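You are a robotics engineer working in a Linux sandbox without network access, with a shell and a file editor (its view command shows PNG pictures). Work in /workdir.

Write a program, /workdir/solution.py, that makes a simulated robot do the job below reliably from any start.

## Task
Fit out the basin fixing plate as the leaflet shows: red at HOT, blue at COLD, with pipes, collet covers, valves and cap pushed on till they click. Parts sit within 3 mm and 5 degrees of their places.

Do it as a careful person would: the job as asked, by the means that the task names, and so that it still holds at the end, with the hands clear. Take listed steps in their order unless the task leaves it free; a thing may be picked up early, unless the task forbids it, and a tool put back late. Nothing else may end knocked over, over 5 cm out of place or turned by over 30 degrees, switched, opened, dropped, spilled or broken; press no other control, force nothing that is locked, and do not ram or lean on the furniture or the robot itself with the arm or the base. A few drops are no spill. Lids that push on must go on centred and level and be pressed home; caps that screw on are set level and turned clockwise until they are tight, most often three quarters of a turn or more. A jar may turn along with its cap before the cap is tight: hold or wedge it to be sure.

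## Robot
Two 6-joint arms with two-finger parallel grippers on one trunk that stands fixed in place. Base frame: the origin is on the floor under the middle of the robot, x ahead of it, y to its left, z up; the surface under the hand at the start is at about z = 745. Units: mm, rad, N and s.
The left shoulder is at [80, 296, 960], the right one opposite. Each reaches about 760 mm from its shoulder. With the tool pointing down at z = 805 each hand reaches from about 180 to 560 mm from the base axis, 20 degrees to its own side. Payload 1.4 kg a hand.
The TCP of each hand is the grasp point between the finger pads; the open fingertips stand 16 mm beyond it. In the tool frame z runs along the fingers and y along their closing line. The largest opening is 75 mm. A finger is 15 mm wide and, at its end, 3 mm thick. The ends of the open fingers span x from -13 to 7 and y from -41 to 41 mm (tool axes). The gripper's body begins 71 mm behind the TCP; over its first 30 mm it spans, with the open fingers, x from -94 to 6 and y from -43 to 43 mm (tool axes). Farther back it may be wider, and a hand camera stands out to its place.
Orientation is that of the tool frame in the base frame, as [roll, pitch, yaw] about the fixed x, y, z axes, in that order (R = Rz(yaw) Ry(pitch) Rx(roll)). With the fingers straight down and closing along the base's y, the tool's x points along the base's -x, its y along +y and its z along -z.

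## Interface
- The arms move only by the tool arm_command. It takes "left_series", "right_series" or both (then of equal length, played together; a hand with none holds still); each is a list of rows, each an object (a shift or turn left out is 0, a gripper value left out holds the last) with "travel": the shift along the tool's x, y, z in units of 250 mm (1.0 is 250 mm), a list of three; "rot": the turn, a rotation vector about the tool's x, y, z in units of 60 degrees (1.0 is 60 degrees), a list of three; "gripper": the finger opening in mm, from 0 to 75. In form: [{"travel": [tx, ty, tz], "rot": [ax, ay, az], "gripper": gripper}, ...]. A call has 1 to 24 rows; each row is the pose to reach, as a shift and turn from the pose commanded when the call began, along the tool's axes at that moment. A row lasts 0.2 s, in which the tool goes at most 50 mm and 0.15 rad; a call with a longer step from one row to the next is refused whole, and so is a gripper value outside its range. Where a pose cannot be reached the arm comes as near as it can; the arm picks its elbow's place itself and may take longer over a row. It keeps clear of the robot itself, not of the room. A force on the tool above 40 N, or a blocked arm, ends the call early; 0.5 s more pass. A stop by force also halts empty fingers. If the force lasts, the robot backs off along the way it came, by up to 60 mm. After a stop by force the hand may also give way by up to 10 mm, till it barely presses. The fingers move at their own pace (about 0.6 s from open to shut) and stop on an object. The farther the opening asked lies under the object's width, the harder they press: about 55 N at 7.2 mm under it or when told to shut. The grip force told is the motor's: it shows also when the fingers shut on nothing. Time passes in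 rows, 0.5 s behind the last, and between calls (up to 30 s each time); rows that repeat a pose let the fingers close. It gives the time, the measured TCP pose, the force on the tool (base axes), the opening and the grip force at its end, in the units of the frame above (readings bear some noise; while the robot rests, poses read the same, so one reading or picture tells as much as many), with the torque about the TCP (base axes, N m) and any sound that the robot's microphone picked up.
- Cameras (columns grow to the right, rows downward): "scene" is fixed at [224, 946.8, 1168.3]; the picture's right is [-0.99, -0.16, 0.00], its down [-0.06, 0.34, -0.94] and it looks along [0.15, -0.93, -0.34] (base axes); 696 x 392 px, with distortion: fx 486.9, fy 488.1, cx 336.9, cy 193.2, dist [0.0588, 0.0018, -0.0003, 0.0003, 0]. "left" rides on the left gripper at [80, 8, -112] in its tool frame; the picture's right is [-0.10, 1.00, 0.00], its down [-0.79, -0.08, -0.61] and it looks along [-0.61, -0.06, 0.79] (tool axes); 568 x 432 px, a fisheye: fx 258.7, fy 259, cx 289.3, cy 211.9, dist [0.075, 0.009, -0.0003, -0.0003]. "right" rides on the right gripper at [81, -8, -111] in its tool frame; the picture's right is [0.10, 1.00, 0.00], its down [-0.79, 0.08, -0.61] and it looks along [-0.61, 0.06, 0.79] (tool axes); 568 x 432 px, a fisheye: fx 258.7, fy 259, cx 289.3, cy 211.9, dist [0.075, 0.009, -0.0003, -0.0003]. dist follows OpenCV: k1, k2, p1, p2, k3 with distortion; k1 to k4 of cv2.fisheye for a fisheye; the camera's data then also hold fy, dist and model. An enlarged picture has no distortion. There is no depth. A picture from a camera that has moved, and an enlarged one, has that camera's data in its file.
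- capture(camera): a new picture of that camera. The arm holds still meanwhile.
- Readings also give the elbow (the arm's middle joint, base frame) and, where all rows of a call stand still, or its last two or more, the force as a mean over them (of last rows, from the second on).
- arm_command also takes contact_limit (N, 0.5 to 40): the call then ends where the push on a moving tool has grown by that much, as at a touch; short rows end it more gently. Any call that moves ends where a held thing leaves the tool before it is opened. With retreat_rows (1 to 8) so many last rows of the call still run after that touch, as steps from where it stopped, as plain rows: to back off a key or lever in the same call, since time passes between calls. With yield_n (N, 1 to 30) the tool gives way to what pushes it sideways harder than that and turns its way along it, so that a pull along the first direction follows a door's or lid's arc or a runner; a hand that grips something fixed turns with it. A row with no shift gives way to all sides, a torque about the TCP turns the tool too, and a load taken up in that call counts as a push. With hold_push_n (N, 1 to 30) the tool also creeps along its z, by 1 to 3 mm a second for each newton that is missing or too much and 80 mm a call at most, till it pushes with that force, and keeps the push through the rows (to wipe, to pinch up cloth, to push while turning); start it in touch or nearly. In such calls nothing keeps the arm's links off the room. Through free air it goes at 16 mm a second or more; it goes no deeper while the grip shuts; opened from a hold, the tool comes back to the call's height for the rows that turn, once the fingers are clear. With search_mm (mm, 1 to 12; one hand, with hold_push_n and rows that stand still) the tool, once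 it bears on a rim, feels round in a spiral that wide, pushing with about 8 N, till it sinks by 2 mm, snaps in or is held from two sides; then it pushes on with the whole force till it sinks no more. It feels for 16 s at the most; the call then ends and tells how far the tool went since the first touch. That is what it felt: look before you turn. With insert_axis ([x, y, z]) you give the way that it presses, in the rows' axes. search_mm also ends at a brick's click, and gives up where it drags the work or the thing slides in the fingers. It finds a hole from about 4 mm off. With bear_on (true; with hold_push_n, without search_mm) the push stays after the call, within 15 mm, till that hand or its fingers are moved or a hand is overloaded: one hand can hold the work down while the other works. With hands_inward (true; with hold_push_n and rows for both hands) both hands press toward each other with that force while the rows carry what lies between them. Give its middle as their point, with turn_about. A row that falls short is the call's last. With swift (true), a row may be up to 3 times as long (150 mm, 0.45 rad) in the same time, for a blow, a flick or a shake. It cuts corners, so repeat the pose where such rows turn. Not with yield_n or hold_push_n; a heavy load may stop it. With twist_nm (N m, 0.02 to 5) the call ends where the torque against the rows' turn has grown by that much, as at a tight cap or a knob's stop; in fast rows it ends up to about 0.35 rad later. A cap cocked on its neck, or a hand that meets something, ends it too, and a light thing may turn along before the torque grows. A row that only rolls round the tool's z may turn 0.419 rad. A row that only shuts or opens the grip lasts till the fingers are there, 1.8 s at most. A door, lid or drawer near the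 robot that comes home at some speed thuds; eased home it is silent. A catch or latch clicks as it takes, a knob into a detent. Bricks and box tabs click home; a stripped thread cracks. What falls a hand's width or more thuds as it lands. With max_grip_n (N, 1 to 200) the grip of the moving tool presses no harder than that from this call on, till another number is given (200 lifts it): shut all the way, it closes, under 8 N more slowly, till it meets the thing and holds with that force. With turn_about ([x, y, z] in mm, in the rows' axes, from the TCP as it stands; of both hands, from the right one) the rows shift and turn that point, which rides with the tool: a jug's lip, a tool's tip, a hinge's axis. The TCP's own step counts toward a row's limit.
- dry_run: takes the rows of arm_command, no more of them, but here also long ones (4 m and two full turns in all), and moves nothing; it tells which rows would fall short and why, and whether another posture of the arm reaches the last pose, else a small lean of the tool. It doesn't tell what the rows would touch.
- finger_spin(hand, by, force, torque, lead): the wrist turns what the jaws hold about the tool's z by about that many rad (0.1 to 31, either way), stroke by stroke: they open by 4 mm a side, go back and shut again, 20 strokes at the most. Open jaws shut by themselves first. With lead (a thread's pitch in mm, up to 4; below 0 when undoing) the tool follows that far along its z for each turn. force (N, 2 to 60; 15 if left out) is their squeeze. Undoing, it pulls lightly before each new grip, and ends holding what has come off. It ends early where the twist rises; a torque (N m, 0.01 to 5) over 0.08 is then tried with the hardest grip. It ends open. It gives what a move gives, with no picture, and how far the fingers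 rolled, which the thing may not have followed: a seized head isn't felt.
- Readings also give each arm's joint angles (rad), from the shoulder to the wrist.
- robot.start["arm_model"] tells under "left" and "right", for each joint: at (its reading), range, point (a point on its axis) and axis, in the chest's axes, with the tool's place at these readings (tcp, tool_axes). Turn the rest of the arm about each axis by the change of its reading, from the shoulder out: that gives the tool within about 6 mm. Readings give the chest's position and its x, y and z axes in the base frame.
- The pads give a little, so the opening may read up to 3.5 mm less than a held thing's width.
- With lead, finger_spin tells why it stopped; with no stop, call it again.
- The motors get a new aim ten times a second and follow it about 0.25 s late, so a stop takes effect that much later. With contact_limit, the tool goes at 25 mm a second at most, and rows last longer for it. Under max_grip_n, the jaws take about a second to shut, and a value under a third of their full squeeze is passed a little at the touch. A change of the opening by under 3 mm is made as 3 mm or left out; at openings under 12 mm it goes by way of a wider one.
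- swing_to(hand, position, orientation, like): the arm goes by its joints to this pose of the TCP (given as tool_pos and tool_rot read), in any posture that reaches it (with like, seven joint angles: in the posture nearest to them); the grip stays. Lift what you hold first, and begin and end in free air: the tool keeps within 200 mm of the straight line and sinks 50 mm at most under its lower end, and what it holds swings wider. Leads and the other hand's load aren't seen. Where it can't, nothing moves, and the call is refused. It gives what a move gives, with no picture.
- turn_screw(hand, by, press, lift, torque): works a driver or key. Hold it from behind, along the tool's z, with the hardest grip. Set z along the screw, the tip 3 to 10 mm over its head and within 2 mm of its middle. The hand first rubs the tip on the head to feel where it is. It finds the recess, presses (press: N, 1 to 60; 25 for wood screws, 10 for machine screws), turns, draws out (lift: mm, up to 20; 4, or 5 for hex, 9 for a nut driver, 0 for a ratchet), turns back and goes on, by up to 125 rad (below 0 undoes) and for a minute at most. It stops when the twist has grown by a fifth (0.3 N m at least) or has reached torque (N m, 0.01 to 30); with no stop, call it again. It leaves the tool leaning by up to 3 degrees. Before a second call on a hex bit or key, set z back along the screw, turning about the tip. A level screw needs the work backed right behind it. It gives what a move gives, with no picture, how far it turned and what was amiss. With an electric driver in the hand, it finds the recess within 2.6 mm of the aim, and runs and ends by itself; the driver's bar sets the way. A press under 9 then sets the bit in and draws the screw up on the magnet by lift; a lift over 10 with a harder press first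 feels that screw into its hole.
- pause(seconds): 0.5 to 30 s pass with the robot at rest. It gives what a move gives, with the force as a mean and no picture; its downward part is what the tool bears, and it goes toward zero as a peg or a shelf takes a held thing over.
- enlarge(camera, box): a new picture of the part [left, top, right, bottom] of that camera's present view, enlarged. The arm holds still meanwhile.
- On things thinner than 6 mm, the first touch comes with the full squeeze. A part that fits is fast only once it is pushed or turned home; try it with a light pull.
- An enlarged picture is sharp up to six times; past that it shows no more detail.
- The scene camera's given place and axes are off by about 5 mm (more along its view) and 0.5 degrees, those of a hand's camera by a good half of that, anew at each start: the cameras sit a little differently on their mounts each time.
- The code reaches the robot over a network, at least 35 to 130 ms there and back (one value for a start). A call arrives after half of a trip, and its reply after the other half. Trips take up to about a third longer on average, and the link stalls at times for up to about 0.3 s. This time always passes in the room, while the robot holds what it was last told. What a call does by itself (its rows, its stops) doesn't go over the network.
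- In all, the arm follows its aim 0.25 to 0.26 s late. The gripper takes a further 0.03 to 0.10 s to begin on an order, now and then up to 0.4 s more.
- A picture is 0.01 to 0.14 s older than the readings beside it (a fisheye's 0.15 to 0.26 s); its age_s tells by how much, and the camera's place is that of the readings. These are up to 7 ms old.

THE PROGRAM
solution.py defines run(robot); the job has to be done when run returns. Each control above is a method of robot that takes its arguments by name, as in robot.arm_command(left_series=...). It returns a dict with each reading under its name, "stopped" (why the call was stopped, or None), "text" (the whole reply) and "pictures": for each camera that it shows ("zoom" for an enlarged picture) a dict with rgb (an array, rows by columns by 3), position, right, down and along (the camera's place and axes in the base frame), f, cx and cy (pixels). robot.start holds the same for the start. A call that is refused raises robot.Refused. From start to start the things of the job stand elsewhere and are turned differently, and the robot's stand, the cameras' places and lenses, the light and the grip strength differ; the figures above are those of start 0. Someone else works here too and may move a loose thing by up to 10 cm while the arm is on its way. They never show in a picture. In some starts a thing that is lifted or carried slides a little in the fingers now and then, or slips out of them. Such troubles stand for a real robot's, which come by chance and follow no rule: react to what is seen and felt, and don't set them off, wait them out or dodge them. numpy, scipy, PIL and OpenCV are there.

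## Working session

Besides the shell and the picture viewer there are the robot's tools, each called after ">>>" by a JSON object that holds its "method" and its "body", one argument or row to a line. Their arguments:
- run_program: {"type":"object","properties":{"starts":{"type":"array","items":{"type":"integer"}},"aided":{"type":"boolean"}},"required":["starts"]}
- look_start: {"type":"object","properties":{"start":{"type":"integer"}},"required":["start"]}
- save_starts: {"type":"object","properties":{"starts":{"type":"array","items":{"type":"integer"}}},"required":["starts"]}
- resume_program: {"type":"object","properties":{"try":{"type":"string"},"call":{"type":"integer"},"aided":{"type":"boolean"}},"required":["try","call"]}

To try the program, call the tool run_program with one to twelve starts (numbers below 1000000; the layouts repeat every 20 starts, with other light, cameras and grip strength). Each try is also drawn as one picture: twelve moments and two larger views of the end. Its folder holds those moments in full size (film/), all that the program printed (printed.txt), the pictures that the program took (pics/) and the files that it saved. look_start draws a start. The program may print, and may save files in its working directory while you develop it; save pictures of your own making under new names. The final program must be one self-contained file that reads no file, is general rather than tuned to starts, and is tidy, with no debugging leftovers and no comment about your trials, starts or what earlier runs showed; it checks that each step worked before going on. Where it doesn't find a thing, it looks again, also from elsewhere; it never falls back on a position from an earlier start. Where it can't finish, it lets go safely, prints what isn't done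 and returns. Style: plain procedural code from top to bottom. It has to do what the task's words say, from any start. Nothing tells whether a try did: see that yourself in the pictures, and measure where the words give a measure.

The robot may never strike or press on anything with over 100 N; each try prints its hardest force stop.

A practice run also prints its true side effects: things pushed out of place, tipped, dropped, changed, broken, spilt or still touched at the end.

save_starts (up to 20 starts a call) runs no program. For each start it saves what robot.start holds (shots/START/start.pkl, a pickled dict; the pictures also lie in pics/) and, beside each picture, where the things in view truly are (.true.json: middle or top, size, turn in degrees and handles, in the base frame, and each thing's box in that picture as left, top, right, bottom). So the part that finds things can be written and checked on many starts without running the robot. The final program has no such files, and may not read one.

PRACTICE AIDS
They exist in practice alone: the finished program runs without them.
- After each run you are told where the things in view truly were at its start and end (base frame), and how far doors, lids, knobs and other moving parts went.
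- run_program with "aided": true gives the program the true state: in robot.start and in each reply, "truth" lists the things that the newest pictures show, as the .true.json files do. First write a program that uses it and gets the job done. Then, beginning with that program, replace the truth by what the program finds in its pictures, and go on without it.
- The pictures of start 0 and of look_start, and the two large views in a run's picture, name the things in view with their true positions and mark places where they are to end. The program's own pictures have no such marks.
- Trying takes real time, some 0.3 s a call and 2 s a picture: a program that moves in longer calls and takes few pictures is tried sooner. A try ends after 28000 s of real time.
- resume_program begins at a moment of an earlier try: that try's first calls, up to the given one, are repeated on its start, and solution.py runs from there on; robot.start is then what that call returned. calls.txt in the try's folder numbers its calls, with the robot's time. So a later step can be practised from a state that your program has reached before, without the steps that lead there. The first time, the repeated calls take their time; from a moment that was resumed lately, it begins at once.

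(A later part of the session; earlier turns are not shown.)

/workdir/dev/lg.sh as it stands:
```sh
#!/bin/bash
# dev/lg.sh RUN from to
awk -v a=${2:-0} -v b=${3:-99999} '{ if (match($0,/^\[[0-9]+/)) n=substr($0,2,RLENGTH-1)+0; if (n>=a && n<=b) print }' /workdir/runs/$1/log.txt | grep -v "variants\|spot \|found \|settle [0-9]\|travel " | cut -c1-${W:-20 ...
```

>>> {"method": "run_program", "body": {
  "starts": [77,83,84,86,88,71,62,67,69,70,72,73]
}}

```text
start 77: the program ran to its end; ended at 1056 s after 457 calls; force stops 0; side effects: none; picture: runs/025_start77/film.png
truly, at the start (base frame, mm): chrome pipe rose middle [507.0, 312.0, 763.0], turned 140.0 degrees; chrome pipe rose middle [422.0, -110.0, 763.0], turned -81.0 degrees; moisture board patch middle [640.0, 260.0, 779.0], turned -90.0 degrees; waste pipe collar middle [496.0, -233.0, 762.0], turned 0.0 degrees; hot tail pipe middle [530.0, 160.0, 807.0], turned -90.0 degrees; hot collet cover middle [441.0, -303.0, 762.0], turned -4.0 degrees; hot stop valve middle [459.0, 240.0, 788.0], turned -90.0 degrees; cold tail pipe middle [645.0, -220.0, 807.0], turned -90.0 degrees; cold collet cover middle [296.0, 40.0, 750.0], turned -33.0 degrees; cold stop valve middle [534.0, -365.0, 788.0], turned -90.0 degrees; waste tail pipe middle [630.0, -295.0, 802.0], turned -90.0 degrees; waste test cap middle [652.0, -393.0, 767.0], turned -152.0 degrees
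truly, at the end (base frame, mm): chrome pipe rose middle [579.0, 39.0, 839.0], turned 146.0 degrees; chrome pipe rose middle [580.0, -100.0, 839.0], turned -101.0 degrees; moisture board patch middle [579.0, -30.0, 827.0], turned 90.0 degrees; waste pipe collar middle [580.0, -30.0, 839.0], turned 7.0 degrees; hot tail pipe middle [579.0, 40.0, 833.0], turned -101.0 degrees; hot collet cover middle [579.0, 40.0, 812.0], turned 31.0 degrees; hot stop valve middle [573.0, 40.0, 892.0], turned -90.0 degrees; cold tail pipe middle [579.0, -100.0, 833.0], turned -79.0 degrees; cold collet cover middle [579.0, -100.0, 812.0], turned -72.0 degrees; cold stop valve middle [573.0, -100.0, 892.0], turned -90.0 degrees; waste tail pipe middle [579.0, -30.0, 828.0], turned -75.0 degrees; waste test cap middle [579.0, -30.0, 864.0], turned -147.0 degrees

start 83: the program ran to its end; ended at 1202 s after 502 calls; force stops 0; side effects: none; picture: runs/025_start83/film.png
truly, at the start (base frame, mm): chrome pipe rose middle [454.0, 275.0, 763.0], turned 65.0 degrees; chrome pipe rose middle [396.0, -166.0, 763.0], turned 75.0 degrees; moisture board patch middle [590.0, 260.0, 779.0], turned -90.0 degrees; waste pipe collar middle [542.0, -227.0, 762.0], turned -5.0 degrees; hot tail pipe middle [480.0, 160.0, 807.0], turned -90.0 degrees; hot collet cover middle [382.0, -344.0, 762.0], turned 36.0 degrees; hot stop valve middle [316.0, 244.0, 759.0], turned 94.0 degrees; cold tail pipe middle [595.0, -220.0, 807.0], turned -90.0 degrees; cold collet cover middle [338.0, 56.0, 750.0], turned 178.0 degrees; cold stop valve middle [490.0, -400.0, 771.0], turned 98.0 degrees; waste tail pipe middle [605.0, -330.0, 773.0], turned 46.0 degrees; waste test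 cap middle [614.0, -394.0, 767.0], turned -155.0 degrees; basin fixing plate middle [530.0, -30.0, 798.0], turned -90.0 degrees; basin tails board middle [510.0, -30.0, 762.0], turned -90.0 degrees
truly, at the end (base frame, mm): chrome pipe rose middle [530.0, -100.0, 839.0], turned 7.0 degrees; chrome pipe rose middle [530.0, 40.0, 839.0], turned 121.0 degrees; moisture board patch middle [529.0, -30.0, 827.0], turned -90.0 degrees; waste pipe collar middle [530.0, -30.0, 839.0], turned 2.0 degrees; hot tail pipe middle [530.0, 40.0, 833.0], turned -83.0 degrees; hot collet cover middle [530.0, 40.0, 812.0], turned 71.0 degrees; hot stop valve middle [524.0, 40.0, 892.0], turned -90.0 degrees; cold tail pipe middle [530.0, -100.0, 833.0], turned -76.0 degrees; cold collet cover middle [530.0, -100.0, 812.0], turned 132.0 degrees; cold stop valve middle [524.0, -100.0, 892.0], turned -91.0 degrees; waste tail pipe middle [530.0, -30.0, 828.0], turned -162.0 degrees; waste test cap middle [530.0, -30.0, 864.0], turned -138.0 degrees

start 84: the program ran to its end; ended at 1153 s after 504 calls; force stops 0; side effects: none; picture: runs/025_start84/film.png
truly, at the start (base frame, mm): chrome pipe rose middle [504.0, 352.0, 763.0], turned -163.0 degrees; chrome pipe rose middle [327.0, 28.0, 751.0], turned 166.0 degrees; moisture board patch middle [640.0, 310.0, 779.0], turned -90.0 degrees; waste pipe collar middle [449.0, -181.0, 762.0], turned 122.0 degrees; hot tail pipe middle [530.0, 210.0, 807.0], turned -90.0 degrees; hot collet cover middle [474.0, -298.0, 762.0], turned 141.0 degrees; hot stop valve middle [420.0, 263.0, 769.0], turned -134.0 degrees; cold tail pipe middle [645.0, -170.0, 807.0], turned -90.0 degrees; cold collet cover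 middle [336.0, 113.0, 750.0], turned 170.0 degrees; cold stop valve middle [534.0, -315.0, 788.0], turned -90.0 degrees; waste tail pipe middle [670.0, -281.0, 773.0], turned -80.0 degrees; waste test cap middle [615.0, -351.0, 767.0], turned -50.0 degrees; basin tails board middle [560.0, 20.0, 762.0], turned -90.0 degrees; basin fixing plate middle [580.0, 20.0, 798.0], turned -90.0 degrees
truly, at the end (base frame, mm): chrome pipe rose middle [580.0, 90.0, 839.0], turned 168.0 degrees; chrome pipe rose middle [580.0, -50.0, 839.0], turned 150.0 degrees; moisture board patch middle [580.0, 20.0, 827.0], turned -90.0 degrees; waste pipe collar middle [580.0, 19.0, 839.0], turned 154.0 degrees; hot tail pipe middle [580.0, 90.0, 833.0], turned -95.0 degrees; hot collet cover middle [580.0, 90.0, 812.0], turned -126.0 degrees; hot stop valve middle [574.0, 90.0, 892.0], turned -90.0 degrees; cold tail pipe middle [580.0, -50.0, 833.0], turned -79.0 degrees; cold collet cover middle [580.0, -50.0, 812.0], turned 137.0 degrees; cold stop valve middle [574.0, -50.0, 892.0], turned -90.0 degrees; waste tail pipe middle [580.0, 20.0, 828.0], turned -31.0 degrees; waste test cap middle [580.0, 20.0, 864.0], turned -47.0 degrees

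start 86: the program ran to its end; ended at 1235 s after 521 calls; force stops 0; side effects: none; picture: runs/025_start86/film.png
truly, at the start (base frame, mm): chrome pipe rose middle [524.0, 361.0, 763.0], turned 26.0 degrees; chrome pipe rose middle [447.0, -66.0, 763.0], turned 44.0 degrees; moisture board patch middle [640.0, 310.0, 779.0], turned -90.0 degrees; waste pipe collar middle [549.0, -192.0, 762.0], turned -8.0 degrees; hot tail pipe middle [530.0, 210.0, 807.0], turned -90.0 degrees; hot collet cover middle [458.0, -219.0, 762.0], turned -146.0 degrees; hot stop valve middle [378.0, 249.0, 759.0], turned 169.0 degrees; cold tail pipe middle [645.0, -170.0, 807.0], turned -90.0 degrees; cold collet cover middle [462.0, 174.0, 762.0], turned -93.0 degrees; cold stop valve middle [569.0, -379.0, 771.0], turned -7.0 degrees; waste tail pipe middle [649.0, -213.0, 773.0], turned 60.0 degrees; waste test cap middle [663.0, -306.0, 767.0], turned -170.0 degrees
truly, at the end (base frame, mm): chrome pipe rose middle [580.0, 90.0, 839.0], turned 18.0 degrees; chrome pipe rose middle [580.0, -49.0, 839.0], turned 47.0 degrees; moisture board patch middle [579.0, 20.0, 827.0], turned -90.0 degrees; waste pipe collar middle [579.0, 21.0, 839.0], turned -9.0 degrees; hot stop valve middle [573.0, 90.0, 892.0], turned -91.0 degrees; cold tail pipe middle [580.0, -50.0, 833.0], turned -78.0 degrees; cold stop valve middle [574.0, -50.0, 892.0], turned -90.0 degrees; waste tail pipe middle [579.0, 20.0, 828.0], turned 179.0 degrees; waste test cap middle [579.0, 20.0, 864.0], turned -175.0 degrees

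start 88: the program ran to its end; ended at 1706 s after 706 calls; force stops 1, the hardest at 40 N; side effects: none; picture: runs/025_start88/film.png
truly, at the start (base frame, mm): chrome pipe rose middle [470.0, 503.0, 763.0], turned -56.0 degrees; chrome pipe rose middle [355.0, -46.0, 758.0], turned 96.0 degrees; moisture board patch middle [590.0, 410.0, 779.0], turned -90.0 degrees; waste pipe collar middle [467.0, -286.0, 762.0], turned 92.0 degrees; hot tail pipe middle [480.0, 310.0, 807.0], turned -90.0 degrees; hot collet cover middle [432.0, -112.0, 762.0], turned 121.0 degrees; hot stop valve middle [403.0, 365.0, 771.0], turned 28.0 degrees; cold tail pipe middle [595.0, -70.0, 807.0], turned -90.0 degrees; cold collet cover middle [281.0, 183.0, 750.0], turned 167.0 degrees; cold stop valve middle [484.0, -215.0, 788.0], turned -90.0 degrees; waste tail pipe middle [550.0, -195.0, 773.0], turned -153.0 degrees; waste test cap middle [573.0, -300.0, 767.0], turned -150.0 degrees; basin fixing plate middle [530.0, 120.0, 798.0], turned -90.0 degrees; basin tails board middle [510.0, 120.0, 762.0], turned -90.0 degrees
truly, at the end (base frame, mm): chrome pipe rose middle [530.0, 191.0, 839.0], turned -67.0 degrees; chrome pipe rose middle [530.0, 51.0, 839.0], turned -123.0 degrees; moisture board patch middle [529.0, 121.0, 827.0], turned 90.0 degrees; waste pipe collar middle [531.0, 120.0, 839.0], turned -70.0 degrees; hot tail pipe middle [530.0, 190.0, 833.0], turned -111.0 degrees; hot stop valve middle [524.0, 190.0, 892.0], turned -90.0 degrees; cold tail pipe middle [530.0, 50.0, 833.0], turned -91.0 degrees; cold stop valve middle [524.0, 50.0, 892.0], turned -90.0 degrees; waste tail pipe middle [530.0, 120.0, 828.0], turned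 -123.0 degrees; waste test cap middle [530.0, 120.0, 864.0], turned -56.0 degrees

start 71: the program ran to its end; ended at 1253 s after 559 calls; force stops 0; side effects: none; picture: runs/025_start71/film.png
truly, at the start (base frame, mm): chrome pipe rose middle [482.0, 348.0, 763.0], turned 68.0 degrees; chrome pipe rose middle [278.0, -8.0, 751.0], turned 5.0 degrees; moisture board patch middle [590.0, 260.0, 779.0], turned -90.0 degrees; waste pipe collar middle [488.0, -355.0, 762.0], turned 129.0 degrees; hot tail pipe middle [480.0, 160.0, 807.0], turned -90.0 degrees; hot collet cover middle [360.0, -255.0, 757.0], turned 152.0 degrees; hot stop valve middle [297.0, 257.0, 759.0], turned 124.0 degrees; cold tail pipe middle [595.0, -220.0, 807.0], turned -90.0 degrees; cold collet cover middle [381.0, 174.0, 762.0], turned 100.0 degrees; cold stop valve middle [478.0, -438.0, 771.0], turned 136.0 degrees; waste tail pipe middle [580.0, -295.0, 802.0], turned -90.0 degrees; waste test cap middle [574.0, -437.0, 767.0], turned -144.0 degrees; basin fixing plate middle [530.0, -30.0, 798.0], turned -90.0 degrees; basin tails board middle [510.0, -30.0, 762.0], turned -90.0 degrees
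truly, at the end (base frame, mm): chrome pipe rose middle [530.0, -100.0, 839.0], turned 13.0 degrees; chrome pipe rose middle [529.0, 40.0, 839.0], turned 61.0 degrees; moisture board patch middle [530.0, -30.0, 827.0], turned -90.0 degrees; waste pipe collar middle [530.0, -30.0, 839.0], turned 148.0 degrees; hot tail pipe middle [530.0, 40.0, 833.0], turned -86.0 degrees; hot collet cover middle [530.0, 40.0, 812.0], turned -158.0 degrees; hot stop valve middle [524.0, 40.0, 892.0], turned -90.0 degrees; cold tail pipe middle [530.0, -100.0, 833.0], turned -72.0 degrees; cold collet cover middle [530.0, -100.0, 812.0], turned 51.0 degrees; cold stop valve middle [524.0, -100.0, 892.0], turned -90.0 degrees; waste tail pipe middle [530.0, -30.0, 828.0], turned -47.0 degrees; waste test cap middle [530.0, -30.0, 864.0], turned -123.0 degrees

start 62: the program ran to its end; ended at 1104 s after 485 calls; force stops 0; side effects: none; picture: runs/025_start62/film.png
truly, at the start (base frame, mm): chrome pipe rose middle [534.0, 402.0, 763.0], turned 146.0 degrees; chrome pipe rose middle [339.0, 4.0, 751.0], turned 158.0 degrees; moisture board patch middle [640.0, 310.0, 779.0], turned -90.0 degrees; waste pipe collar middle [516.0, -173.0, 762.0], turned -83.0 degrees; hot tail pipe middle [530.0, 210.0, 807.0], turned -90.0 degrees; hot collet cover middle [421.0, -204.0, 762.0], turned -97.0 degrees; hot stop valve middle [392.0, 301.0, 759.0], turned -151.0 degrees; cold tail pipe middle [645.0, -170.0, 807.0], turned -90.0 degrees; cold collet cover middle [321.0, 162.0, 750.0], turned 113.0 degrees; cold stop valve middle [534.0, -315.0, 788.0], turned -90.0 degrees; waste tail pipe middle [630.0, -245.0, 802.0], turned -90.0 degrees; waste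 test cap middle [602.0, -321.0, 767.0], turned 120.0 degrees; basin tails board middle [560.0, 20.0, 762.0], turned -90.0 degrees; basin fixing plate middle [580.0, 20.0, 798.0], turned -90.0 degrees
truly, at the end (base frame, mm): chrome pipe rose middle [580.0, 90.0, 839.0], turned 131.0 degrees; chrome pipe rose middle [580.0, -50.0, 839.0], turned 127.0 degrees; moisture board patch middle [579.0, 20.0, 827.0], turned -90.0 degrees; waste pipe collar middle [579.0, 21.0, 839.0], turned -78.0 degrees; hot tail pipe middle [579.0, 90.0, 833.0], turned -116.0 degrees; hot collet cover middle [579.0, 90.0, 812.0], turned -57.0 degrees; hot stop valve middle [573.0, 90.0, 892.0], turned -90.0 degrees; cold tail pipe middle [579.0, -50.0, 833.0], turned -80.0 degrees; cold collet cover middle [579.0, -50.0, 812.0], turned 88.0 degrees; cold stop valve middle [573.0, -50.0, 892.0], turned -90.0 degrees; waste tail pipe middle [579.0, 20.0, 828.0], turned -48.0 degrees; waste test cap middle [579.0, 20.0, 864.0], turned 116.0 degrees

start 67: the program ran to its end; ended at 1205 s after 515 calls; force stops 0; side effects: none; picture: runs/025_start67/film.png
truly, at the start (base frame, mm): chrome pipe rose middle [455.0, 277.0, 763.0], turned 75.0 degrees; chrome pipe rose middle [324.0, -100.0, 751.0], turned 22.0 degrees; moisture board patch middle [590.0, 310.0, 779.0], turned -90.0 degrees; waste pipe collar middle [507.0, -171.0, 762.0], turned 85.0 degrees; hot tail pipe middle [480.0, 210.0, 807.0], turned -90.0 degrees; hot collet cover middle [389.0, -286.0, 762.0], turned -149.0 degrees; hot stop valve middle [338.0, 330.0, 762.0], turned 85.0 degrees; cold tail pipe middle [595.0, -170.0, 807.0], turned -90.0 degrees; cold collet cover middle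 [278.0, 158.0, 750.0], turned -97.0 degrees; cold stop valve middle [477.0, -382.0, 771.0], turned -13.0 degrees; waste tail pipe middle [620.0, -251.0, 773.0], turned 175.0 degrees; waste test cap middle [620.0, -318.0, 767.0], turned -15.0 degrees; basin fixing plate middle [530.0, 20.0, 798.0], turned -90.0 degrees; basin tails board middle [510.0, 20.0, 762.0], turned -90.0 degrees
truly, at the end (base frame, mm): chrome pipe rose middle [529.0, 90.0, 839.0], turned 90.0 degrees; chrome pipe rose middle [530.0, -51.0, 839.0], turned -16.0 degrees; moisture board patch middle [529.0, 19.0, 827.0], turned -90.0 degrees; waste pipe collar middle [530.0, 20.0, 839.0], turned 73.0 degrees; hot tail pipe middle [530.0, 90.0, 833.0], turned -98.0 degrees; hot collet cover middle [530.0, 90.0, 812.0], turned -106.0 degrees; hot stop valve middle [524.0, 90.0, 892.0], turned -90.0 degrees; cold tail pipe middle [529.0, -50.0, 833.0], turned -91.0 degrees; cold collet cover middle [529.0, -50.0, 812.0], turned -113.0 degrees; cold stop valve middle [523.0, -50.0, 892.0], turned -90.0 degrees; waste tail pipe middle [530.0, 20.0, 828.0], turned -158.0 degrees; waste test cap middle [530.0, 20.0, 864.0], turned -9.0 degrees

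start 69: the program ran to its end; ended at 1239 s after 526 calls; force stops 0; side effects: none; picture: runs/025_start69/film.png
truly, at the start (base frame, mm): chrome pipe rose middle [448.0, 286.0, 763.0], turned 127.0 degrees; chrome pipe rose middle [394.0, -165.0, 763.0], turned -91.0 degrees; moisture board patch middle [590.0, 260.0, 779.0], turned -90.0 degrees; waste pipe collar middle [581.0, -458.0, 762.0], turned -100.0 degrees; hot tail pipe middle [480.0, 160.0, 807.0], turned -90.0 degrees; hot collet cover middle [458.0, -270.0, 762.0], turned 64.0 degrees; hot stop valve middle [343.0, 284.0, 759.0], turned 56.0 degrees; cold tail pipe middle [595.0, -220.0, 807.0], turned -90.0 degrees; cold collet cover middle [297.0, 89.0, 750.0], turned -133.0 degrees; cold stop valve middle [483.0, -344.0, 772.0], turned 16.0 degrees; waste tail pipe middle [613.0, -315.0, 773.0], turned 116.0 degrees; waste test cap middle [551.0, -352.0, 767.0], turned -9.0 degrees; basin fixing plate middle [530.0, -30.0, 798.0], turned -90.0 degrees; basin tails board middle [510.0, -30.0, 762.0], turned -90.0 degrees
truly, at the end (base frame, mm): chrome pipe rose middle [531.0, 40.0, 839.0], turned 114.0 degrees; chrome pipe rose middle [531.0, -100.0, 839.0], turned -105.0 degrees; moisture board patch middle [529.0, -31.0, 827.0], turned -90.0 degrees; waste pipe collar middle [531.0, -30.0, 839.0], turned -60.0 degrees; hot tail pipe middle [530.0, 40.0, 833.0], turned -105.0 degrees; hot collet cover middle [530.0, 40.0, 812.0], turned 96.0 degrees; hot stop valve middle [524.0, 40.0, 892.0], turned -90.0 degrees; cold tail pipe middle [530.0, -100.0, 833.0], turned -62.0 degrees; cold collet cover middle [530.0, -100.0, 812.0], turned -173.0 degrees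; cold stop valve middle [524.0, -100.0, 892.0], turned -90.0 degrees; waste tail pipe middle [530.0, -30.0, 828.0], turned -87.0 degrees; waste test cap middle [530.0, -30.0, 864.0], turned -5.0 degrees

start 70: the program ran to its end; ended at 1257 s after 552 calls; force stops 0; side effects: none; picture: runs/025_start70/film.png
truly, at the start (base frame, mm): chrome pipe rose middle [452.0, 322.0, 763.0], turned 114.0 degrees; chrome pipe rose middle [254.0, -28.0, 751.0], turned 138.0 degrees; moisture board patch middle [590.0, 260.0, 779.0], turned -90.0 degrees; waste pipe collar middle [564.0, -342.0, 762.0], turned 176.0 degrees; hot tail pipe middle [480.0, 160.0, 807.0], turned -90.0 degrees; hot collet cover middle [316.0, -255.0, 750.0], turned -138.0 degrees; hot stop valve middle [378.0, 266.0, 770.0], turned -141.0 degrees; cold tail pipe middle [595.0, -220.0, 807.0], turned -90.0 degrees; cold collet cover middle [277.0, 69.0, 750.0], turned -112.0 degrees; cold stop valve middle [510.0, -399.0, 771.0], turned -43.0 degrees; waste tail pipe middle [557.0, -249.0, 773.0], turned -97.0 degrees; waste test cap middle [596.0, -420.0, 767.0], turned -36.0 degrees; basin fixing plate middle [530.0, -30.0, 798.0], turned -90.0 degrees; basin tails board middle [510.0, -30.0, 762.0], turned -90.0 degrees
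truly, at the end (base frame, mm): chrome pipe rose middle [530.0, 39.0, 839.0], turned 92.0 degrees; chrome pipe rose middle [530.0, -100.0, 839.0], turned 49.0 degrees; moisture board patch middle [530.0, -31.0, 827.0], turned -90.0 degrees; waste pipe collar middle [530.0, -29.0, 839.0], turned 162.0 degrees; hot stop valve middle [524.0, 40.0, 892.0], turned -90.0 degrees; cold tail pipe middle [530.0, -100.0, 833.0], turned -62.0 degrees; cold stop valve middle [524.0, -100.0, 892.0], turned -91.0 degrees; waste tail pipe middle [530.0, -30.0, 828.0], turned -133.0 degrees; waste test cap middle [530.0, -30.0, 864.0], turned -32.0 degrees

start 72: the program ran to its end; ended at 1206 s after 521 calls; force stops 0; side effects: none; picture: runs/025_start72/film.png
truly, at the start (base frame, mm): chrome pipe rose middle [499.0, 370.0, 763.0], turned -116.0 degrees; chrome pipe rose middle [308.0, -91.0, 751.0], turned -17.0 degrees; moisture board patch middle [590.0, 310.0, 779.0], turned -90.0 degrees; waste pipe collar middle [534.0, -187.0, 762.0], turned -134.0 degrees; hot tail pipe middle [480.0, 210.0, 807.0], turned -90.0 degrees; hot collet cover middle [363.0, -293.0, 758.0], turned 95.0 degrees; hot stop valve middle [306.0, 314.0, 759.0], turned 108.0 degrees; cold tail pipe middle [595.0, -170.0, 807.0], turned -90.0 degrees; cold collet cover middle [377.0, 205.0, 762.0], turned -5.0 degrees; cold stop valve middle [471.0, -402.0, 770.0], turned -141.0 degrees; waste tail pipe middle [607.0, -303.0, 773.0], turned 40.0 degrees; waste test cap middle [616.0, -416.0, 767.0], turned 72.0 degrees; basin fixing plate middle [530.0, 20.0, 798.0], turned -90.0 degrees; basin tails board middle [510.0, 20.0, 762.0], turned -90.0 degrees
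truly, at the end (base frame, mm): chrome pipe rose middle [530.0, 89.0, 839.0], turned -122.0 degrees; chrome pipe rose middle [531.0, -51.0, 839.0], turned -59.0 degrees; moisture board patch middle [529.0, 19.0, 827.0], turned 90.0 degrees; waste pipe collar middle [530.0, 19.0, 839.0], turned -135.0 degrees; hot tail pipe middle [530.0, 90.0, 833.0], turned -91.0 degrees; hot collet cover middle [530.0, 90.0, 812.0], turned 113.0 degrees; hot stop valve middle [524.0, 90.0, 892.0], turned -90.0 degrees; cold tail pipe middle [530.0, -50.0, 833.0], turned -97.0 degrees; cold collet cover middle [530.0, -50.0, 812.0], turned -25.0 degrees; cold stop valve middle [524.0, -50.0, 892.0], turned -90.0 degrees; waste tail pipe middle [530.0, 20.0, 828.0], turned -77.0 degrees; waste test cap middle [530.0, 20.0, 864.0], turned 77.0 degrees

start 73: the program ran to its end; ended at 1384 s after 596 calls; force stops 0; side effects: none; picture: runs/025_start73/film.png
truly, at the start (base frame, mm): chrome pipe rose middle [518.0, 471.0, 763.0], turned 135.0 degrees; chrome pipe rose middle [415.0, -59.0, 761.0], turned 141.0 degrees; moisture board patch middle [640.0, 410.0, 779.0], turned -90.0 degrees; waste pipe collar middle [523.0, -141.0, 762.0], turned 20.0 degrees; hot tail pipe middle [530.0, 310.0, 807.0], turned -90.0 degrees; hot collet cover middle [411.0, -192.0, 757.0], turned -28.0 degrees; hot stop valve middle [390.0, 365.0, 764.0], turned -156.0 degrees; cold tail pipe middle [645.0, -70.0, 807.0], turned -90.0 degrees; cold collet cover middle [287.0, 224.0, 750.0], turned -136.0 degrees; cold stop valve middle [525.0, -292.0, 771.0], turned -45.0 degrees; waste tail pipe middle [630.0, -145.0, 802.0], turned -90.0 degrees; waste test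 cap middle [665.0, -240.0, 767.0], turned 169.0 degrees; basin tails board middle [560.0, 120.0, 762.0], turned -90.0 degrees; basin fixing plate middle [580.0, 120.0, 798.0], turned -90.0 degrees
truly, at the end (base frame, mm): chrome pipe rose middle [580.0, 190.0, 839.0], turned 112.0 degrees; chrome pipe rose middle [580.0, 50.0, 839.0], turned -83.0 degrees; moisture board patch middle [579.0, 119.0, 827.0], turned 90.0 degrees; waste pipe collar middle [580.0, 120.0, 839.0], turned 49.0 degrees; hot tail pipe middle [579.0, 190.0, 833.0], turned -116.0 degrees; hot collet cover middle [579.0, 190.0, 812.0], turned 68.0 degrees; hot stop valve middle [573.0, 190.0, 892.0], turned -90.0 degrees; cold tail pipe middle [579.0, 50.0, 833.0], turned -86.0 degrees; cold collet cover middle [579.0, 50.0, 812.0], turned -64.0 degrees; cold stop valve middle [573.0, 50.0, 892.0], turned -90.0 degrees; waste tail pipe middle [579.0, 120.0, 828.0], turned -3.0 degrees; waste test cap middle [579.0, 120.0, 864.0], turned -102.0 degrees
```

```bash
cd /workdir; cp -r dev/src /workdir/dev/src_025; python3 dev/sm.py 025
```

```text
-- 62 repi@50: l30t!h | blpi@80: r38t!h | recoco@108: l38t!h | blcoco@138: r30S r30t!h | wapi@192: r38t!h | pa@229: l90tth | horo@275: l38th | coro@304: r38th | co@330: r45th | reva@358: l-60> l38t!h | blva@408: r0> r38t!h | ca@447: r45t!h  | end 485
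-- 67 repi@49: l23t!h | blpi@81: r30t!h | recoco@107: r38t!h | blcoco@140: r23t!h | wapi@166: r-90> r45t!h | pa@214: l90ttt{272 left OOR: row 1 (row 1: the arm can't }hh | horo@280: l30th | coro@312: r30th | co@338: r38th | reva@361: l-75> r52> r45> l30t!h | blva@444: r45t!h | ca@481: r38t!h  | end 515
-- 69 repi@50: l30t!h | blpi@74: r23t!h | recoco@104: r38t!h | blcoco@143: r23S r23t!h | wapi@201: r-45t!h | pa@237: l90tth | horo@280: l30th | coro@310: r23th | co@340: r30th | reva@363: l68> l30t!h | blva@429: r-60> r30t!h | ca@488: r30tP!Ph  | end 526
-- 70 repi@50: l23t!h | blpi@81: r23t!h | recoco@110: r30t!h | blcoco@151: r23t!h | wapi@184: r98> r45tt!h | pa@247: l90tth | horo@307: l30th | coro@332: r23th | co@364: r30th | reva@400:S l-97> l-38> l30t!h | blva@469: r-38tt!h | ca@514: r30t!h  | end 552
-- 71 repi@49: l23t!h | blpi@88: r23t!h | recoco@124: r-15> l23t!h | blcoco@189: r30t!h | wapi@225: r23t!h | pa@254: l90tth | horo@307: l30th | coro@335: l45tth | co@380: r30th | reva@414: l60> l30t!h | blva@464: r68> r23t!h | ca@523: r30t!h  | end 559
-- 72 repi@50: l23t!h | blpi@78: r30t!h | recoco@109: r-30> l23t!h | blcoco@164: l38t!h | wapi@198: r-38t!h | pa@233: Htth | horo@296: l23th | coro@330: r30th | co@358: r38th | reva@380: l60> l30t!h | blva@436: r-38t!h | ca@480: r38t!h  | end 521
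-- 73 repi@49: l30t!h | blpi@76: r45t!h | recoco@110: r-7> l30t!h | blcoco@168: l38S l38t!h | wapi@219: r45> l30t!h | pa@270: Htth | horo@339: l30th | coro@368: l38th | co@393: l45th | reva@428: l60> l30t!h | blva@477: r-38> l45t!h | ca@528: r45> l30t!h  | end 596
-- 77 repi@49: l30t!h | blpi@80: r38t!h | recoco@115: r45t!h | blcoco@143: r30t!h | wapi@169: r38t!h | pa@211: Htth | horo@275: l38th | coro@305: r38th | co@338: r38th | reva@367: l38t!h | blva@395: r38t!h | ca@428: r45t!h  | end 457
-- 83 repi@49: l23t!h | blpi@82: r30t!h | recoco@115: r38t!h | blcoco@142: r23t!h | wapi@181: r128> l-45t!h | pa@241: l90tth | horo@283: l30th | coro@312: l45th | co@340: r30th | reva@368: l60> l30t!h | blva@419: r98> r45 r-45t!h | ca@469: r30t!h  | end 502
-- 84 repi@49: l38t!h | blpi@81: r38t!h | recoco@110: r8> l30t!h | blcoco@163: r38t!h | wapi@192: r-52> l38tt!h | pa@267: l90tt{304 left OOR: row 1 (row 1: the arm can't }h | horo@308: l38th | coro@329: r38th | co@357: l45th | reva@398: l-60> l38t!h | blva@443: r38t!h | ca@476: r45t!h  | end 504
-- 86 repi@49: l30t!h | blpi@78: r38t!h | recoco@106: l45t!h | blcoco@138: r38t!h | wapi@208:S l60> l38t!h | pa@256: l90tt{304 left OOR: row 1 (row 1: the arm can't }h | horo@308: l38S l38th | coro@340: r38th | co@367: r45th | reva@392: l68> l38t!h | blva@439: r-45> r38t!h | ca@492: r45t!h  | end 521
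-- 88 repi@49: l15t!h | blpi@74: r38t!h | recoco@107: l23t!h | blcoco@138: l23tt!h | wapi@187: r68> l23t!h | pa@236: Htth | horo@307: l38th | coro@331: l30th | co@359: r45S r45<386 the fingers missed the collar.>S r45{407 stopped in row 1 (right hand): the for}<409 the fingers missed the collar.>S r45<431 a place is out of reach.>S<450 no grip was found for the collar.>S l30th | reva@496: l68> l23t!h | blva@565: r38t!h | ca@596: r45<621 the cap cannot be held upright over its seat.>S l23t!hhhh l23PPh  | end 706
```

View /workdir/runs/025_start88/film.png

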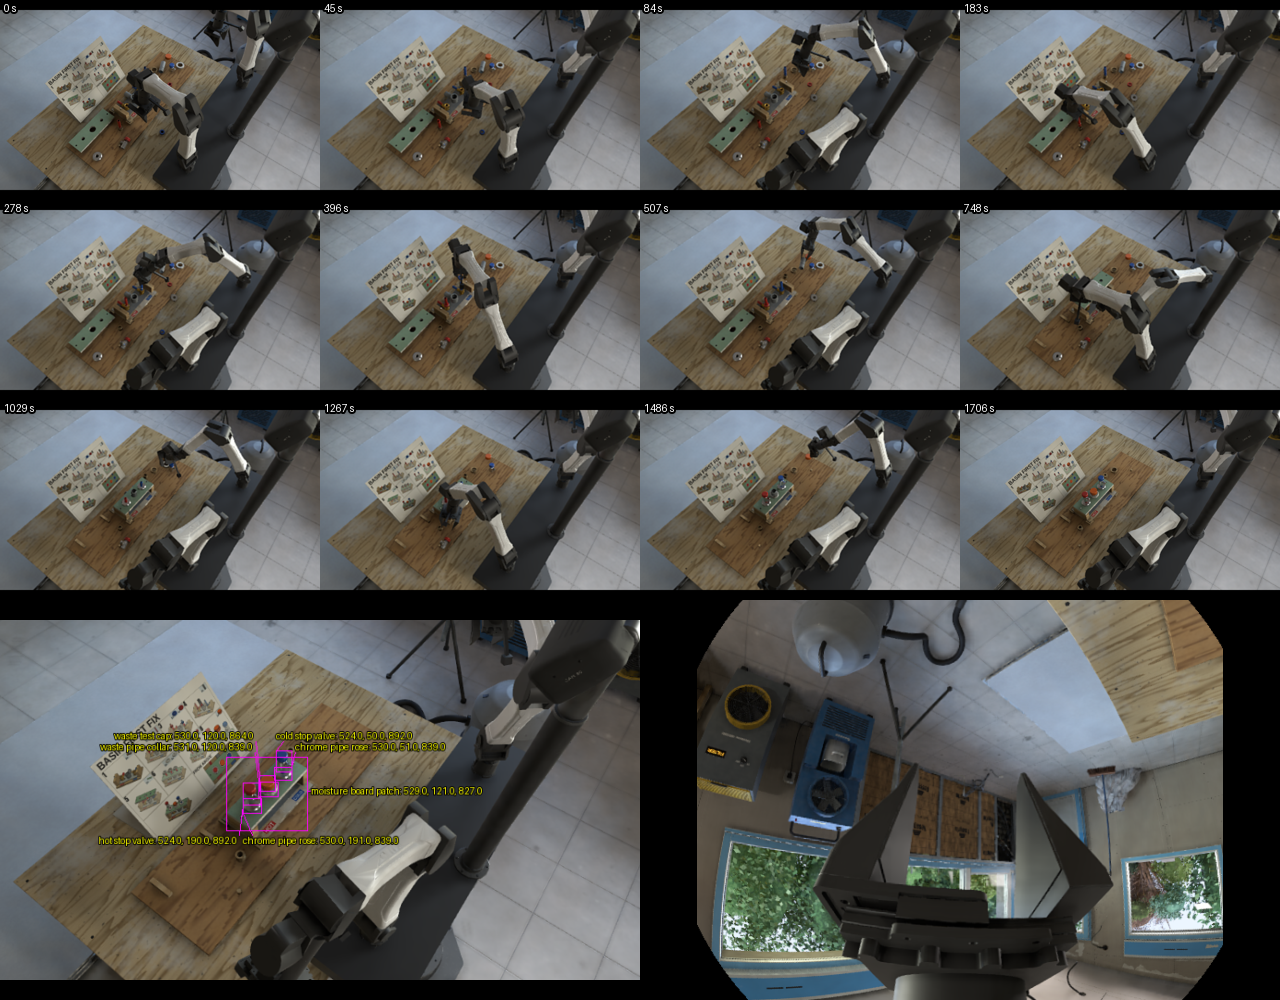

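```bash
cd /workdir && head -12 runs/025_start88/log.txt | cut -c1-200; W=200 dev/lg.sh 025_start88 359 470 | grep -v "anchor\|in hand" | head -60; grep "spot collar\|found collar" runs/025_start88/log.txt | cut -c1-260
```

```text
[48 106s] misfit 0.21
[48 106s] plate 0.16 0.58 [523.7 117.5 752.6] [ 0.1  1.2 -0.8]
[48 106s] board [523.7 117.5 751.9] [ 0.   1.1 -0.8] plate [0.3 0.1 0. ] [-0.   0.  -0.1]
[48 106s]    variants [(286.1, 0.39)]
[48 106s]    variants [(195.3, 0.25)]
[48 106s] spot patch [(0.27, 1.0, [71, 302, 14], 2), (0.19, 1.0, [81, 303, 9], 5), (0.14, 0.86, [77, 440, 5], 1), (0.11, 0.9, [71, 334, 5], 2), (0.1, 0.78, [71, 377, 7], 5)] [0.39, 0.25]
[48 106s]    variants [(419.7, 0.68)]
[48 106s]    variants [(460.6, 0.68)]
[48 106s] spot patch [(0.67, 1.0, [61, 290, 23], 1), (0.39, 1.0, [62, 291, 23], 3), (0.37, 1.0, [65, 290, 23], 2), (0.11, 0.77, [57, 167, 35], 5)] [0.68, 0.68]
[48 106s]   found patch 0.68
[48 106s]    variants [(115.2, 0.61)]
[48 106s]    variants [(81.3, 0.52)]
[359 918s]   home? cold rose 0.63 [-0.9 -0.   0.9 -0.3  0. ] twist 135.17
[359 918s] ==== cold rose True
[359 918s] plan collar 6.13 [('right', 45, 'seat')] spots 24 rounds 0
[365 940s]   confirm collar 0.36 0.02 [ -54.3 -406.5    7.4   15.2    2.3] moved [11.7 16.9]
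[373 959s] plan collar 6.26 [('right', 45, 'seat')] spots 24 rounds 0
[375 967s]   confirm collar 0.52 0.35 [  17.2 -357.8    0.1   -0.3    0. ] moved [1.3 0.5]
[383 982s]   at grasp [-3.   3.5  0.2] 3.95 [ 0.  -0.3  3.4]
[384 984s]   bad grip 50.9
[386 988s] PRINT Trying again: the fingers missed the collar.
[394 1010s] plan collar 6.22 [('right', 45, 'seat')] spots 24 rounds 0
[396 1019s]   confirm collar 0.42 0.35 [  16.1 -357.4   -0.2   -0.4    0.2] moved [0.7 0.8]
[405 1036s]   at grasp [-8.9  2.   1.2] 2.11 [-0.8 -1.7  4. ]
[406 1037s]   bad grip 0.0
[407 1038s]    >> arm_command {} ['stopped in row 1 (right hand): the force on the tool passed its limit at 40 N (the readings are from after the stop); the commanded pose is now the me']
[409 1042s]    regained right [  2.5 -21.6   4.6  27.5   1.8   8.6]
[409 1042s] PRINT Trying again: the fingers missed the collar.
[418 1065s] plan collar 6.28 [('right', 45, 'seat')] spots 24 rounds 0
[420 1073s]   confirm collar 0.35 0.48 [  16.7 -373.4    1.5    2.6   -1.3] moved [1.8 5.1]
[429 1090s]   at grasp [-0.6 -0.4  0.2] 3.04 [1.4 1.1 0.1]
[430 1092s]    gripped [  16.7 -373.9   -0.    -0.9   -1.3] F [-0.2 -0.4  1.1] lag [ -0.5   6.3   8.1  15.3 -16.2  12.5] w 52.8
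[431 1094s]    lifted [   9.7 -375.2   37.3    0.4   -1.1] F [ 0.6 -0.2 -4. ] lag [ -0.9 -26.7 -17.4  13.2 -11.6   3.9] w 52.8
[431 1094s] PRINT Trying again: a place is out of reach.
[431 1094s] lay down collar [-238.7  -61.4  -11.8    0.1    0.5] 0.17 1.0
[438 1116s]    set down [-235.2  -57.3  -10.2   -0.9   -0.9] F [-2.2 -3.2  6.6] lag [ -1.8  32.    1.7 -14.1   2.    0.4] w 52.8
[450 1147s] pick up collar None
[450 1147s] pick up collar None
[462 1186s] plan collar 5.57 [('left', 30, 'seat')] spots 24 rounds 0
[464 1199s]   confirm collar 0.66 0.57 [-233.6  -60.3  -11.8   -0.2    0.4] moved [1.3 3.1]
[468 1207s]   at grasp [0.7 0.  0.3] 0.08 [-2.   2.8  3.2]
[469 1209s]    gripped [-233.7  -60.3  -12.     0.1    0. ] F [-1.   2.   2.6] lag [ 32.4  10.  -18.9  -5.    5.1  37.2] w 54.6
[470 1212s]    lifted [-232.6  -54.8   28.3    0.3   -0.3] F [-0.7 -1.2 -3.5] lag [ 22.5 -19.9 -30.6  16.    1.   13.9] w 54.6
[48 106s] spot collar [(0.65, 1.0, [-63, -406, 6], 1), (0.36, 0.95, [-59, 384, 4], 8), (0.27, 1.0, [-177, -169, 3], 2), (0.1, 0.81, [-183, -18, -10], 15)] [0.66, 0.39]
[48 106s]   found collar 0.66
[373 959s] spot collar [(0.62, 1.0, [16, -359, 7], 1), (0.23, 0.56, [-51, -147, 17], 42), (0.13, 0.62, [-52, -134, 20], 20), (0.06, 0.72, [-335, -59, 7], 30)] [0.64, 0.46]
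[373 959s]   found collar 0.64
[394 1010s] spot collar [(0.64, 1.0, [16, -358, 6], 1), (0.17, 0.55, [-53, -143, 13], 39), (0.13, 0.65, [-50, -137, 20], 21)] [0.66, 0.28]
[394 1010s]   found collar 0.66
[418 1065s] spot collar [(0.61, 1.0, [17, -374, 7], 2), (0.15, 0.55, [-54, -144, 13], 38), (0.13, 0.65, [-51, -138, 21], 21), (0.08, 0.85, [-186, -302, -7], 7)] [0.61, 0.29]
[418 1065s]   found collar 0.61
[450 1147s] spot collar [(0.23, 0.72, [124, -81, 27], 103), (0.22, 0.72, [-237, -533, 9], 29), (0.17, 0.85, [-218, -47, 13], 91), (0.16, 0.85, [-255, -66, 15], 93), (0.16, 0.85, [-236, -38, 14], 93)] [0.4, 0.31]
[450 1147s] spot collar [(0.31, 0.72, [-5, -37, 34], 38), (0.23, 0.67, [29, -42, 96], 27), (0.2, 0.85, [35, 142, 81], 3), (0.2, 0.7, [-78, -102, 32], 28), (0.19, 0.72, [29, 14, 94], 32)] [0.56, 0.36]
[450 1147s]   found collar 0.4
[462 1186s] spot collar [(0.55, 0.85, [-235, -60, -8], 1), (0.2, 0.85, [-70, -9, 27], 79), (0.19, 0.85, [-68, -13, 20], 82), (0.18, 0.77, [-67, -96, 14], 95), (0.17, 0.76, [-66, -96, 28], 90)] [0.64, 0.26]
[462 1186s]   found collar 0.55
```

```bash
cd /workdir && W=200 dev/lg.sh 025_start88 596 706 | head -70; grep -h misfit runs/025_start*/log.txt | tr '\n' ' '
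```

```text
[596 1478s]   anchor 0.45 [-0.6  0.2 -0.4] 0.54 [-0.3 -0.3  0. ]
[596 1478s]   home? blue valve 0.62 [-0.5  0.4  1.2 -0.3 -0.1] twist -0.62
[596 1478s] ==== blue valve True
[596 1478s] plan cap 6.81 [('right', 45, 'seat')] spots 27 rounds 0
[599 1487s]   confirm cap 0.67 0.85 [  45.4 -419.     0.4   -0.6   -0.1] moved [2.6 2.4]
[602 1494s]   at grasp [-0.1 -0.5 -0.2] 0.13 [-7.  -0.9  3.5]
[603 1495s]    gripped [  46.6 -419.3    0.8   -0.3    0. ] F [-3.5 -0.3  2.6] lag [  6.5  20.1 -12.4 -11.   14.5  11.8] w 39.7
[604 1498s]    lifted [  45.1 -419.4   42.6   -0.2    0. ] F [-0.1 -0.4 -3.6] lag [  3.8 -24.  -21.3  16.5   6.4   4.8] w 39.7
[611 1511s]   anchor 0.23 [0. 0. 0.] 0.36 [-0.4  0.  -0.1]
[611 1511s]   in hand [0.58, 0.58, 0.28] shift [-1.5  0.3  0.5] turn [ 0.  -0.2  0.2]
[611 1511s]   seat 0.46 [ 0.4 -0.1 28.6  0.1 -0. ] moved [ 0.1 -0.2  0.6]
[621 1529s]   settled [-0.4 -0.3  3.7] 6.63
[621 1529s] PRINT Trying again: the cap cannot be held upright over its seat.
[621 1529s] lay down cap [-201.1  119.1  -11.9   -0.    -0.1] 0.02 1.0
[626 1544s]    set down [-201.1  118.4  -11.5    0.1    0.1] F [-1.9 -4.9  2.2] lag [ -2.3  22.4  -0.2 -16.1   2.4   0.7] w 39.7
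[639 1577s] plan cap 3.93 [('left', 23, 'seat')] spots 27 rounds 0
[641 1586s]   confirm cap 0.7 0.7 [-197.9  117.   -11.7   -0.4    0.3] moved [3.6 9.2]
[646 1596s]   at grasp [ 0.7 -0.5 -0.1] 0.23 [-0.6  1.5  1. ]
[647 1598s]    gripped [-196.3  116.3  -11.4   -0.5   -0. ] F [-1.1  1.2  0.9] lag [ 42.4  -2.7   7.  -15.4  -3.5  39.4] w 39.7
[648 1601s]    lifted [-198.   116.1   30.    -0.1   -0.1] F [ 0.4  0.4 -2.9] lag [ 36.7 -28.3  -8.1   6.2  -6.1  35. ] w 39.7
[655 1615s]   anchor 0.2 [0. 0. 0.] 0.29 [-0.4  0.  -0.1]
[655 1615s]   in hand [0.57, 0.57, 0.47] shift [-0.9  0.4  0.4] turn [-0.2  0.4  1.2]
[655 1615s]   seat 0.33 [ 0.6  0.2 28.7  0.2 -0.1] moved [0.2 0.1 0.7]
[665 1632s]   settled [-2.5  0.8  1.3] 0.53
[666 1635s]   stroke 0 [-1.7  0.7 -9.3]
[666 1635s]    stroke [ -0.9   0.7 104.5   0.9  -0. ] F [-5.7  2.  -0.8] lag [ 19.9  17.3  -8.2  13.5 -11.   20. ] w 39.7
[667 1637s]    down [ 0.5  0.5 99.4 -0.  -0.3] F [ 4.9 -2.   1.7] lag [ 19.5 -19.6   7.1 -11.1 -23.    9. ] w 39.7
[668 1639s]    press 10 [-0.6  0.8 97.7  0.3 -0.4] F [ 0.3 -0.1  8.7] lag [ 23.3  53.6  31.8  51.7 -22.4  18.8] w 39.7
[669 1641s]    >> arm_command {} ['heard: snap']
[669 1641s]    press 16 [-1.8  1.4 95.2  0.6 -0.5] F [-2.5  1.8 13. ] lag [ 21.8  88.3  47.1  84.3 -28.2  20.1] w 39.7
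[670 1642s]    eased [-0.3  0.8 97.1  0.2 -0.4] F [-3.9  1.7  0.3] lag [ 20.    3.   -2.5   6.8 -10.4  17.1] w 39.7
[674 1647s]   anchor 0.23 [0. 0. 0.] 0.37 [-0.4  0.  -0.1]
[674 1647s]   home? cap 0.66 [-0.8  0.5  2.5  0.2 -0.1] twist 134.23
[677 1650s]   anchor 0.36 [-0.  -0.  -0.1] 0.38 [-0.4  0.  -0.1]
[677 1650s]   home? cap 0.69 [-0.7  0.4  2.6 -0.1  0.2] twist 134.14
[680 1654s]   anchor 0.33 [-0.5  0.  -0.3] 0.51 [-0.4 -0.1 -0.1]
[680 1654s]   home? cap 0.71 [-0.9  0.5  2.9 -0.1  0.2] twist 134.31
[684 1662s]   anchor 0.36 [-0.5  0.   0.1] 0.32 [-0.4  0.  -0.1]
[684 1662s]   home? cap 0.7 [-0.9  0.4  3.1 -0.3  0.5] twist 134.34
[684 1662s] plan cap 3.96 [('left', 23, 'seat')] spots 2 rounds 0
[687 1669s]   confirm cap 0.69 0.52 [-0.  -0.5 98.9 -0.4  0.4] moved [0.7 0.6]
[692 1679s]   at grasp [ 0.1 -0.2  0.3] 0.39 [1.3 0.  1. ]
[693 1680s]    gripped [-1.5  0.5 98.2  0.7  0.1] F [2.5 0.8 1.2] lag [ 20.    5.8  -2.4  11.2 -19.5  21. ] w 39.8
[694 1682s]    down [-1.2  0.3 98.5  0.3  0.2] F [ 9.6 -1.5  3.5] lag [ 20.8 -20.5  23.4 -24.3   7.1  18.3] w 39.8
[695 1683s]    press 10 [-1.9  0.4 97.4  0.4  0.2] F [ 5.6 -1.3 11.7] lag [19.  52.8 33.  41.1  2.8 17.8] w 39.8
[696 1685s]    press 16 [-2.3  1.1 96.3  0.6 -0. ] F [ 2.2 -0.5 15. ] lag [18.8 87.  54.1 61.2 10.7 16.3] w 39.8
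[697 1687s]    press 22 [-4.   1.8 94.1  1.  -0.2] F [ 0.7 -0.4 20. ] lag [ 19.3 119.5  74.   78.3  19.8  17.6] w 39.8
[698 1689s]    press 28 [-6.   2.5 90.8  1.6 -0.4] F [-3.2  0.6 24. ] lag [ 20.7 150.9  90.2  92.5  29.8  16.6] w 39.8
[699 1690s]    press 34 [-7.   3.5 86.   2.1 -0.8] F [ 2.4 -0.9 30.3] lag [ 20.8 176.4 109.5 104.7  36.6  15.6] w 39.7
[700 1692s]    eased [-1.9  0.6 97.   0.5  0.1] F [-10.9   2.2   0.5] lag [16.6 16.   7.2  9.9 -1.7 19. ] w 39.7
[704 1696s]   anchor 0.46 [ 0.2 -0.6  0.4] 0.28 [-0.4  0.  -0.1]
[704 1696s]   home? cap 0.67 [-0.3 -0.1  1.8 -0.2 -0. ] twist 134.8
[704 1696s] ==== cap True
[706 1706s] real 2743 s, waiting 1901 s
[49 106s] misfit 0.22 [48 102s] misfit 0.17 [49 111s] misfit 0.2 [49 108s] misfit 0.2 [48 104s] misfit 0.18 [49 106s] misfit 0.21 [48 102s] misfit 0.18 [48 103s] misfit 0.19 [48 105s] misfit 0.24 [48 101s] misfit 0.15 [48 101s] misfit 0.21 [48 106s] misfit 0.21 
```

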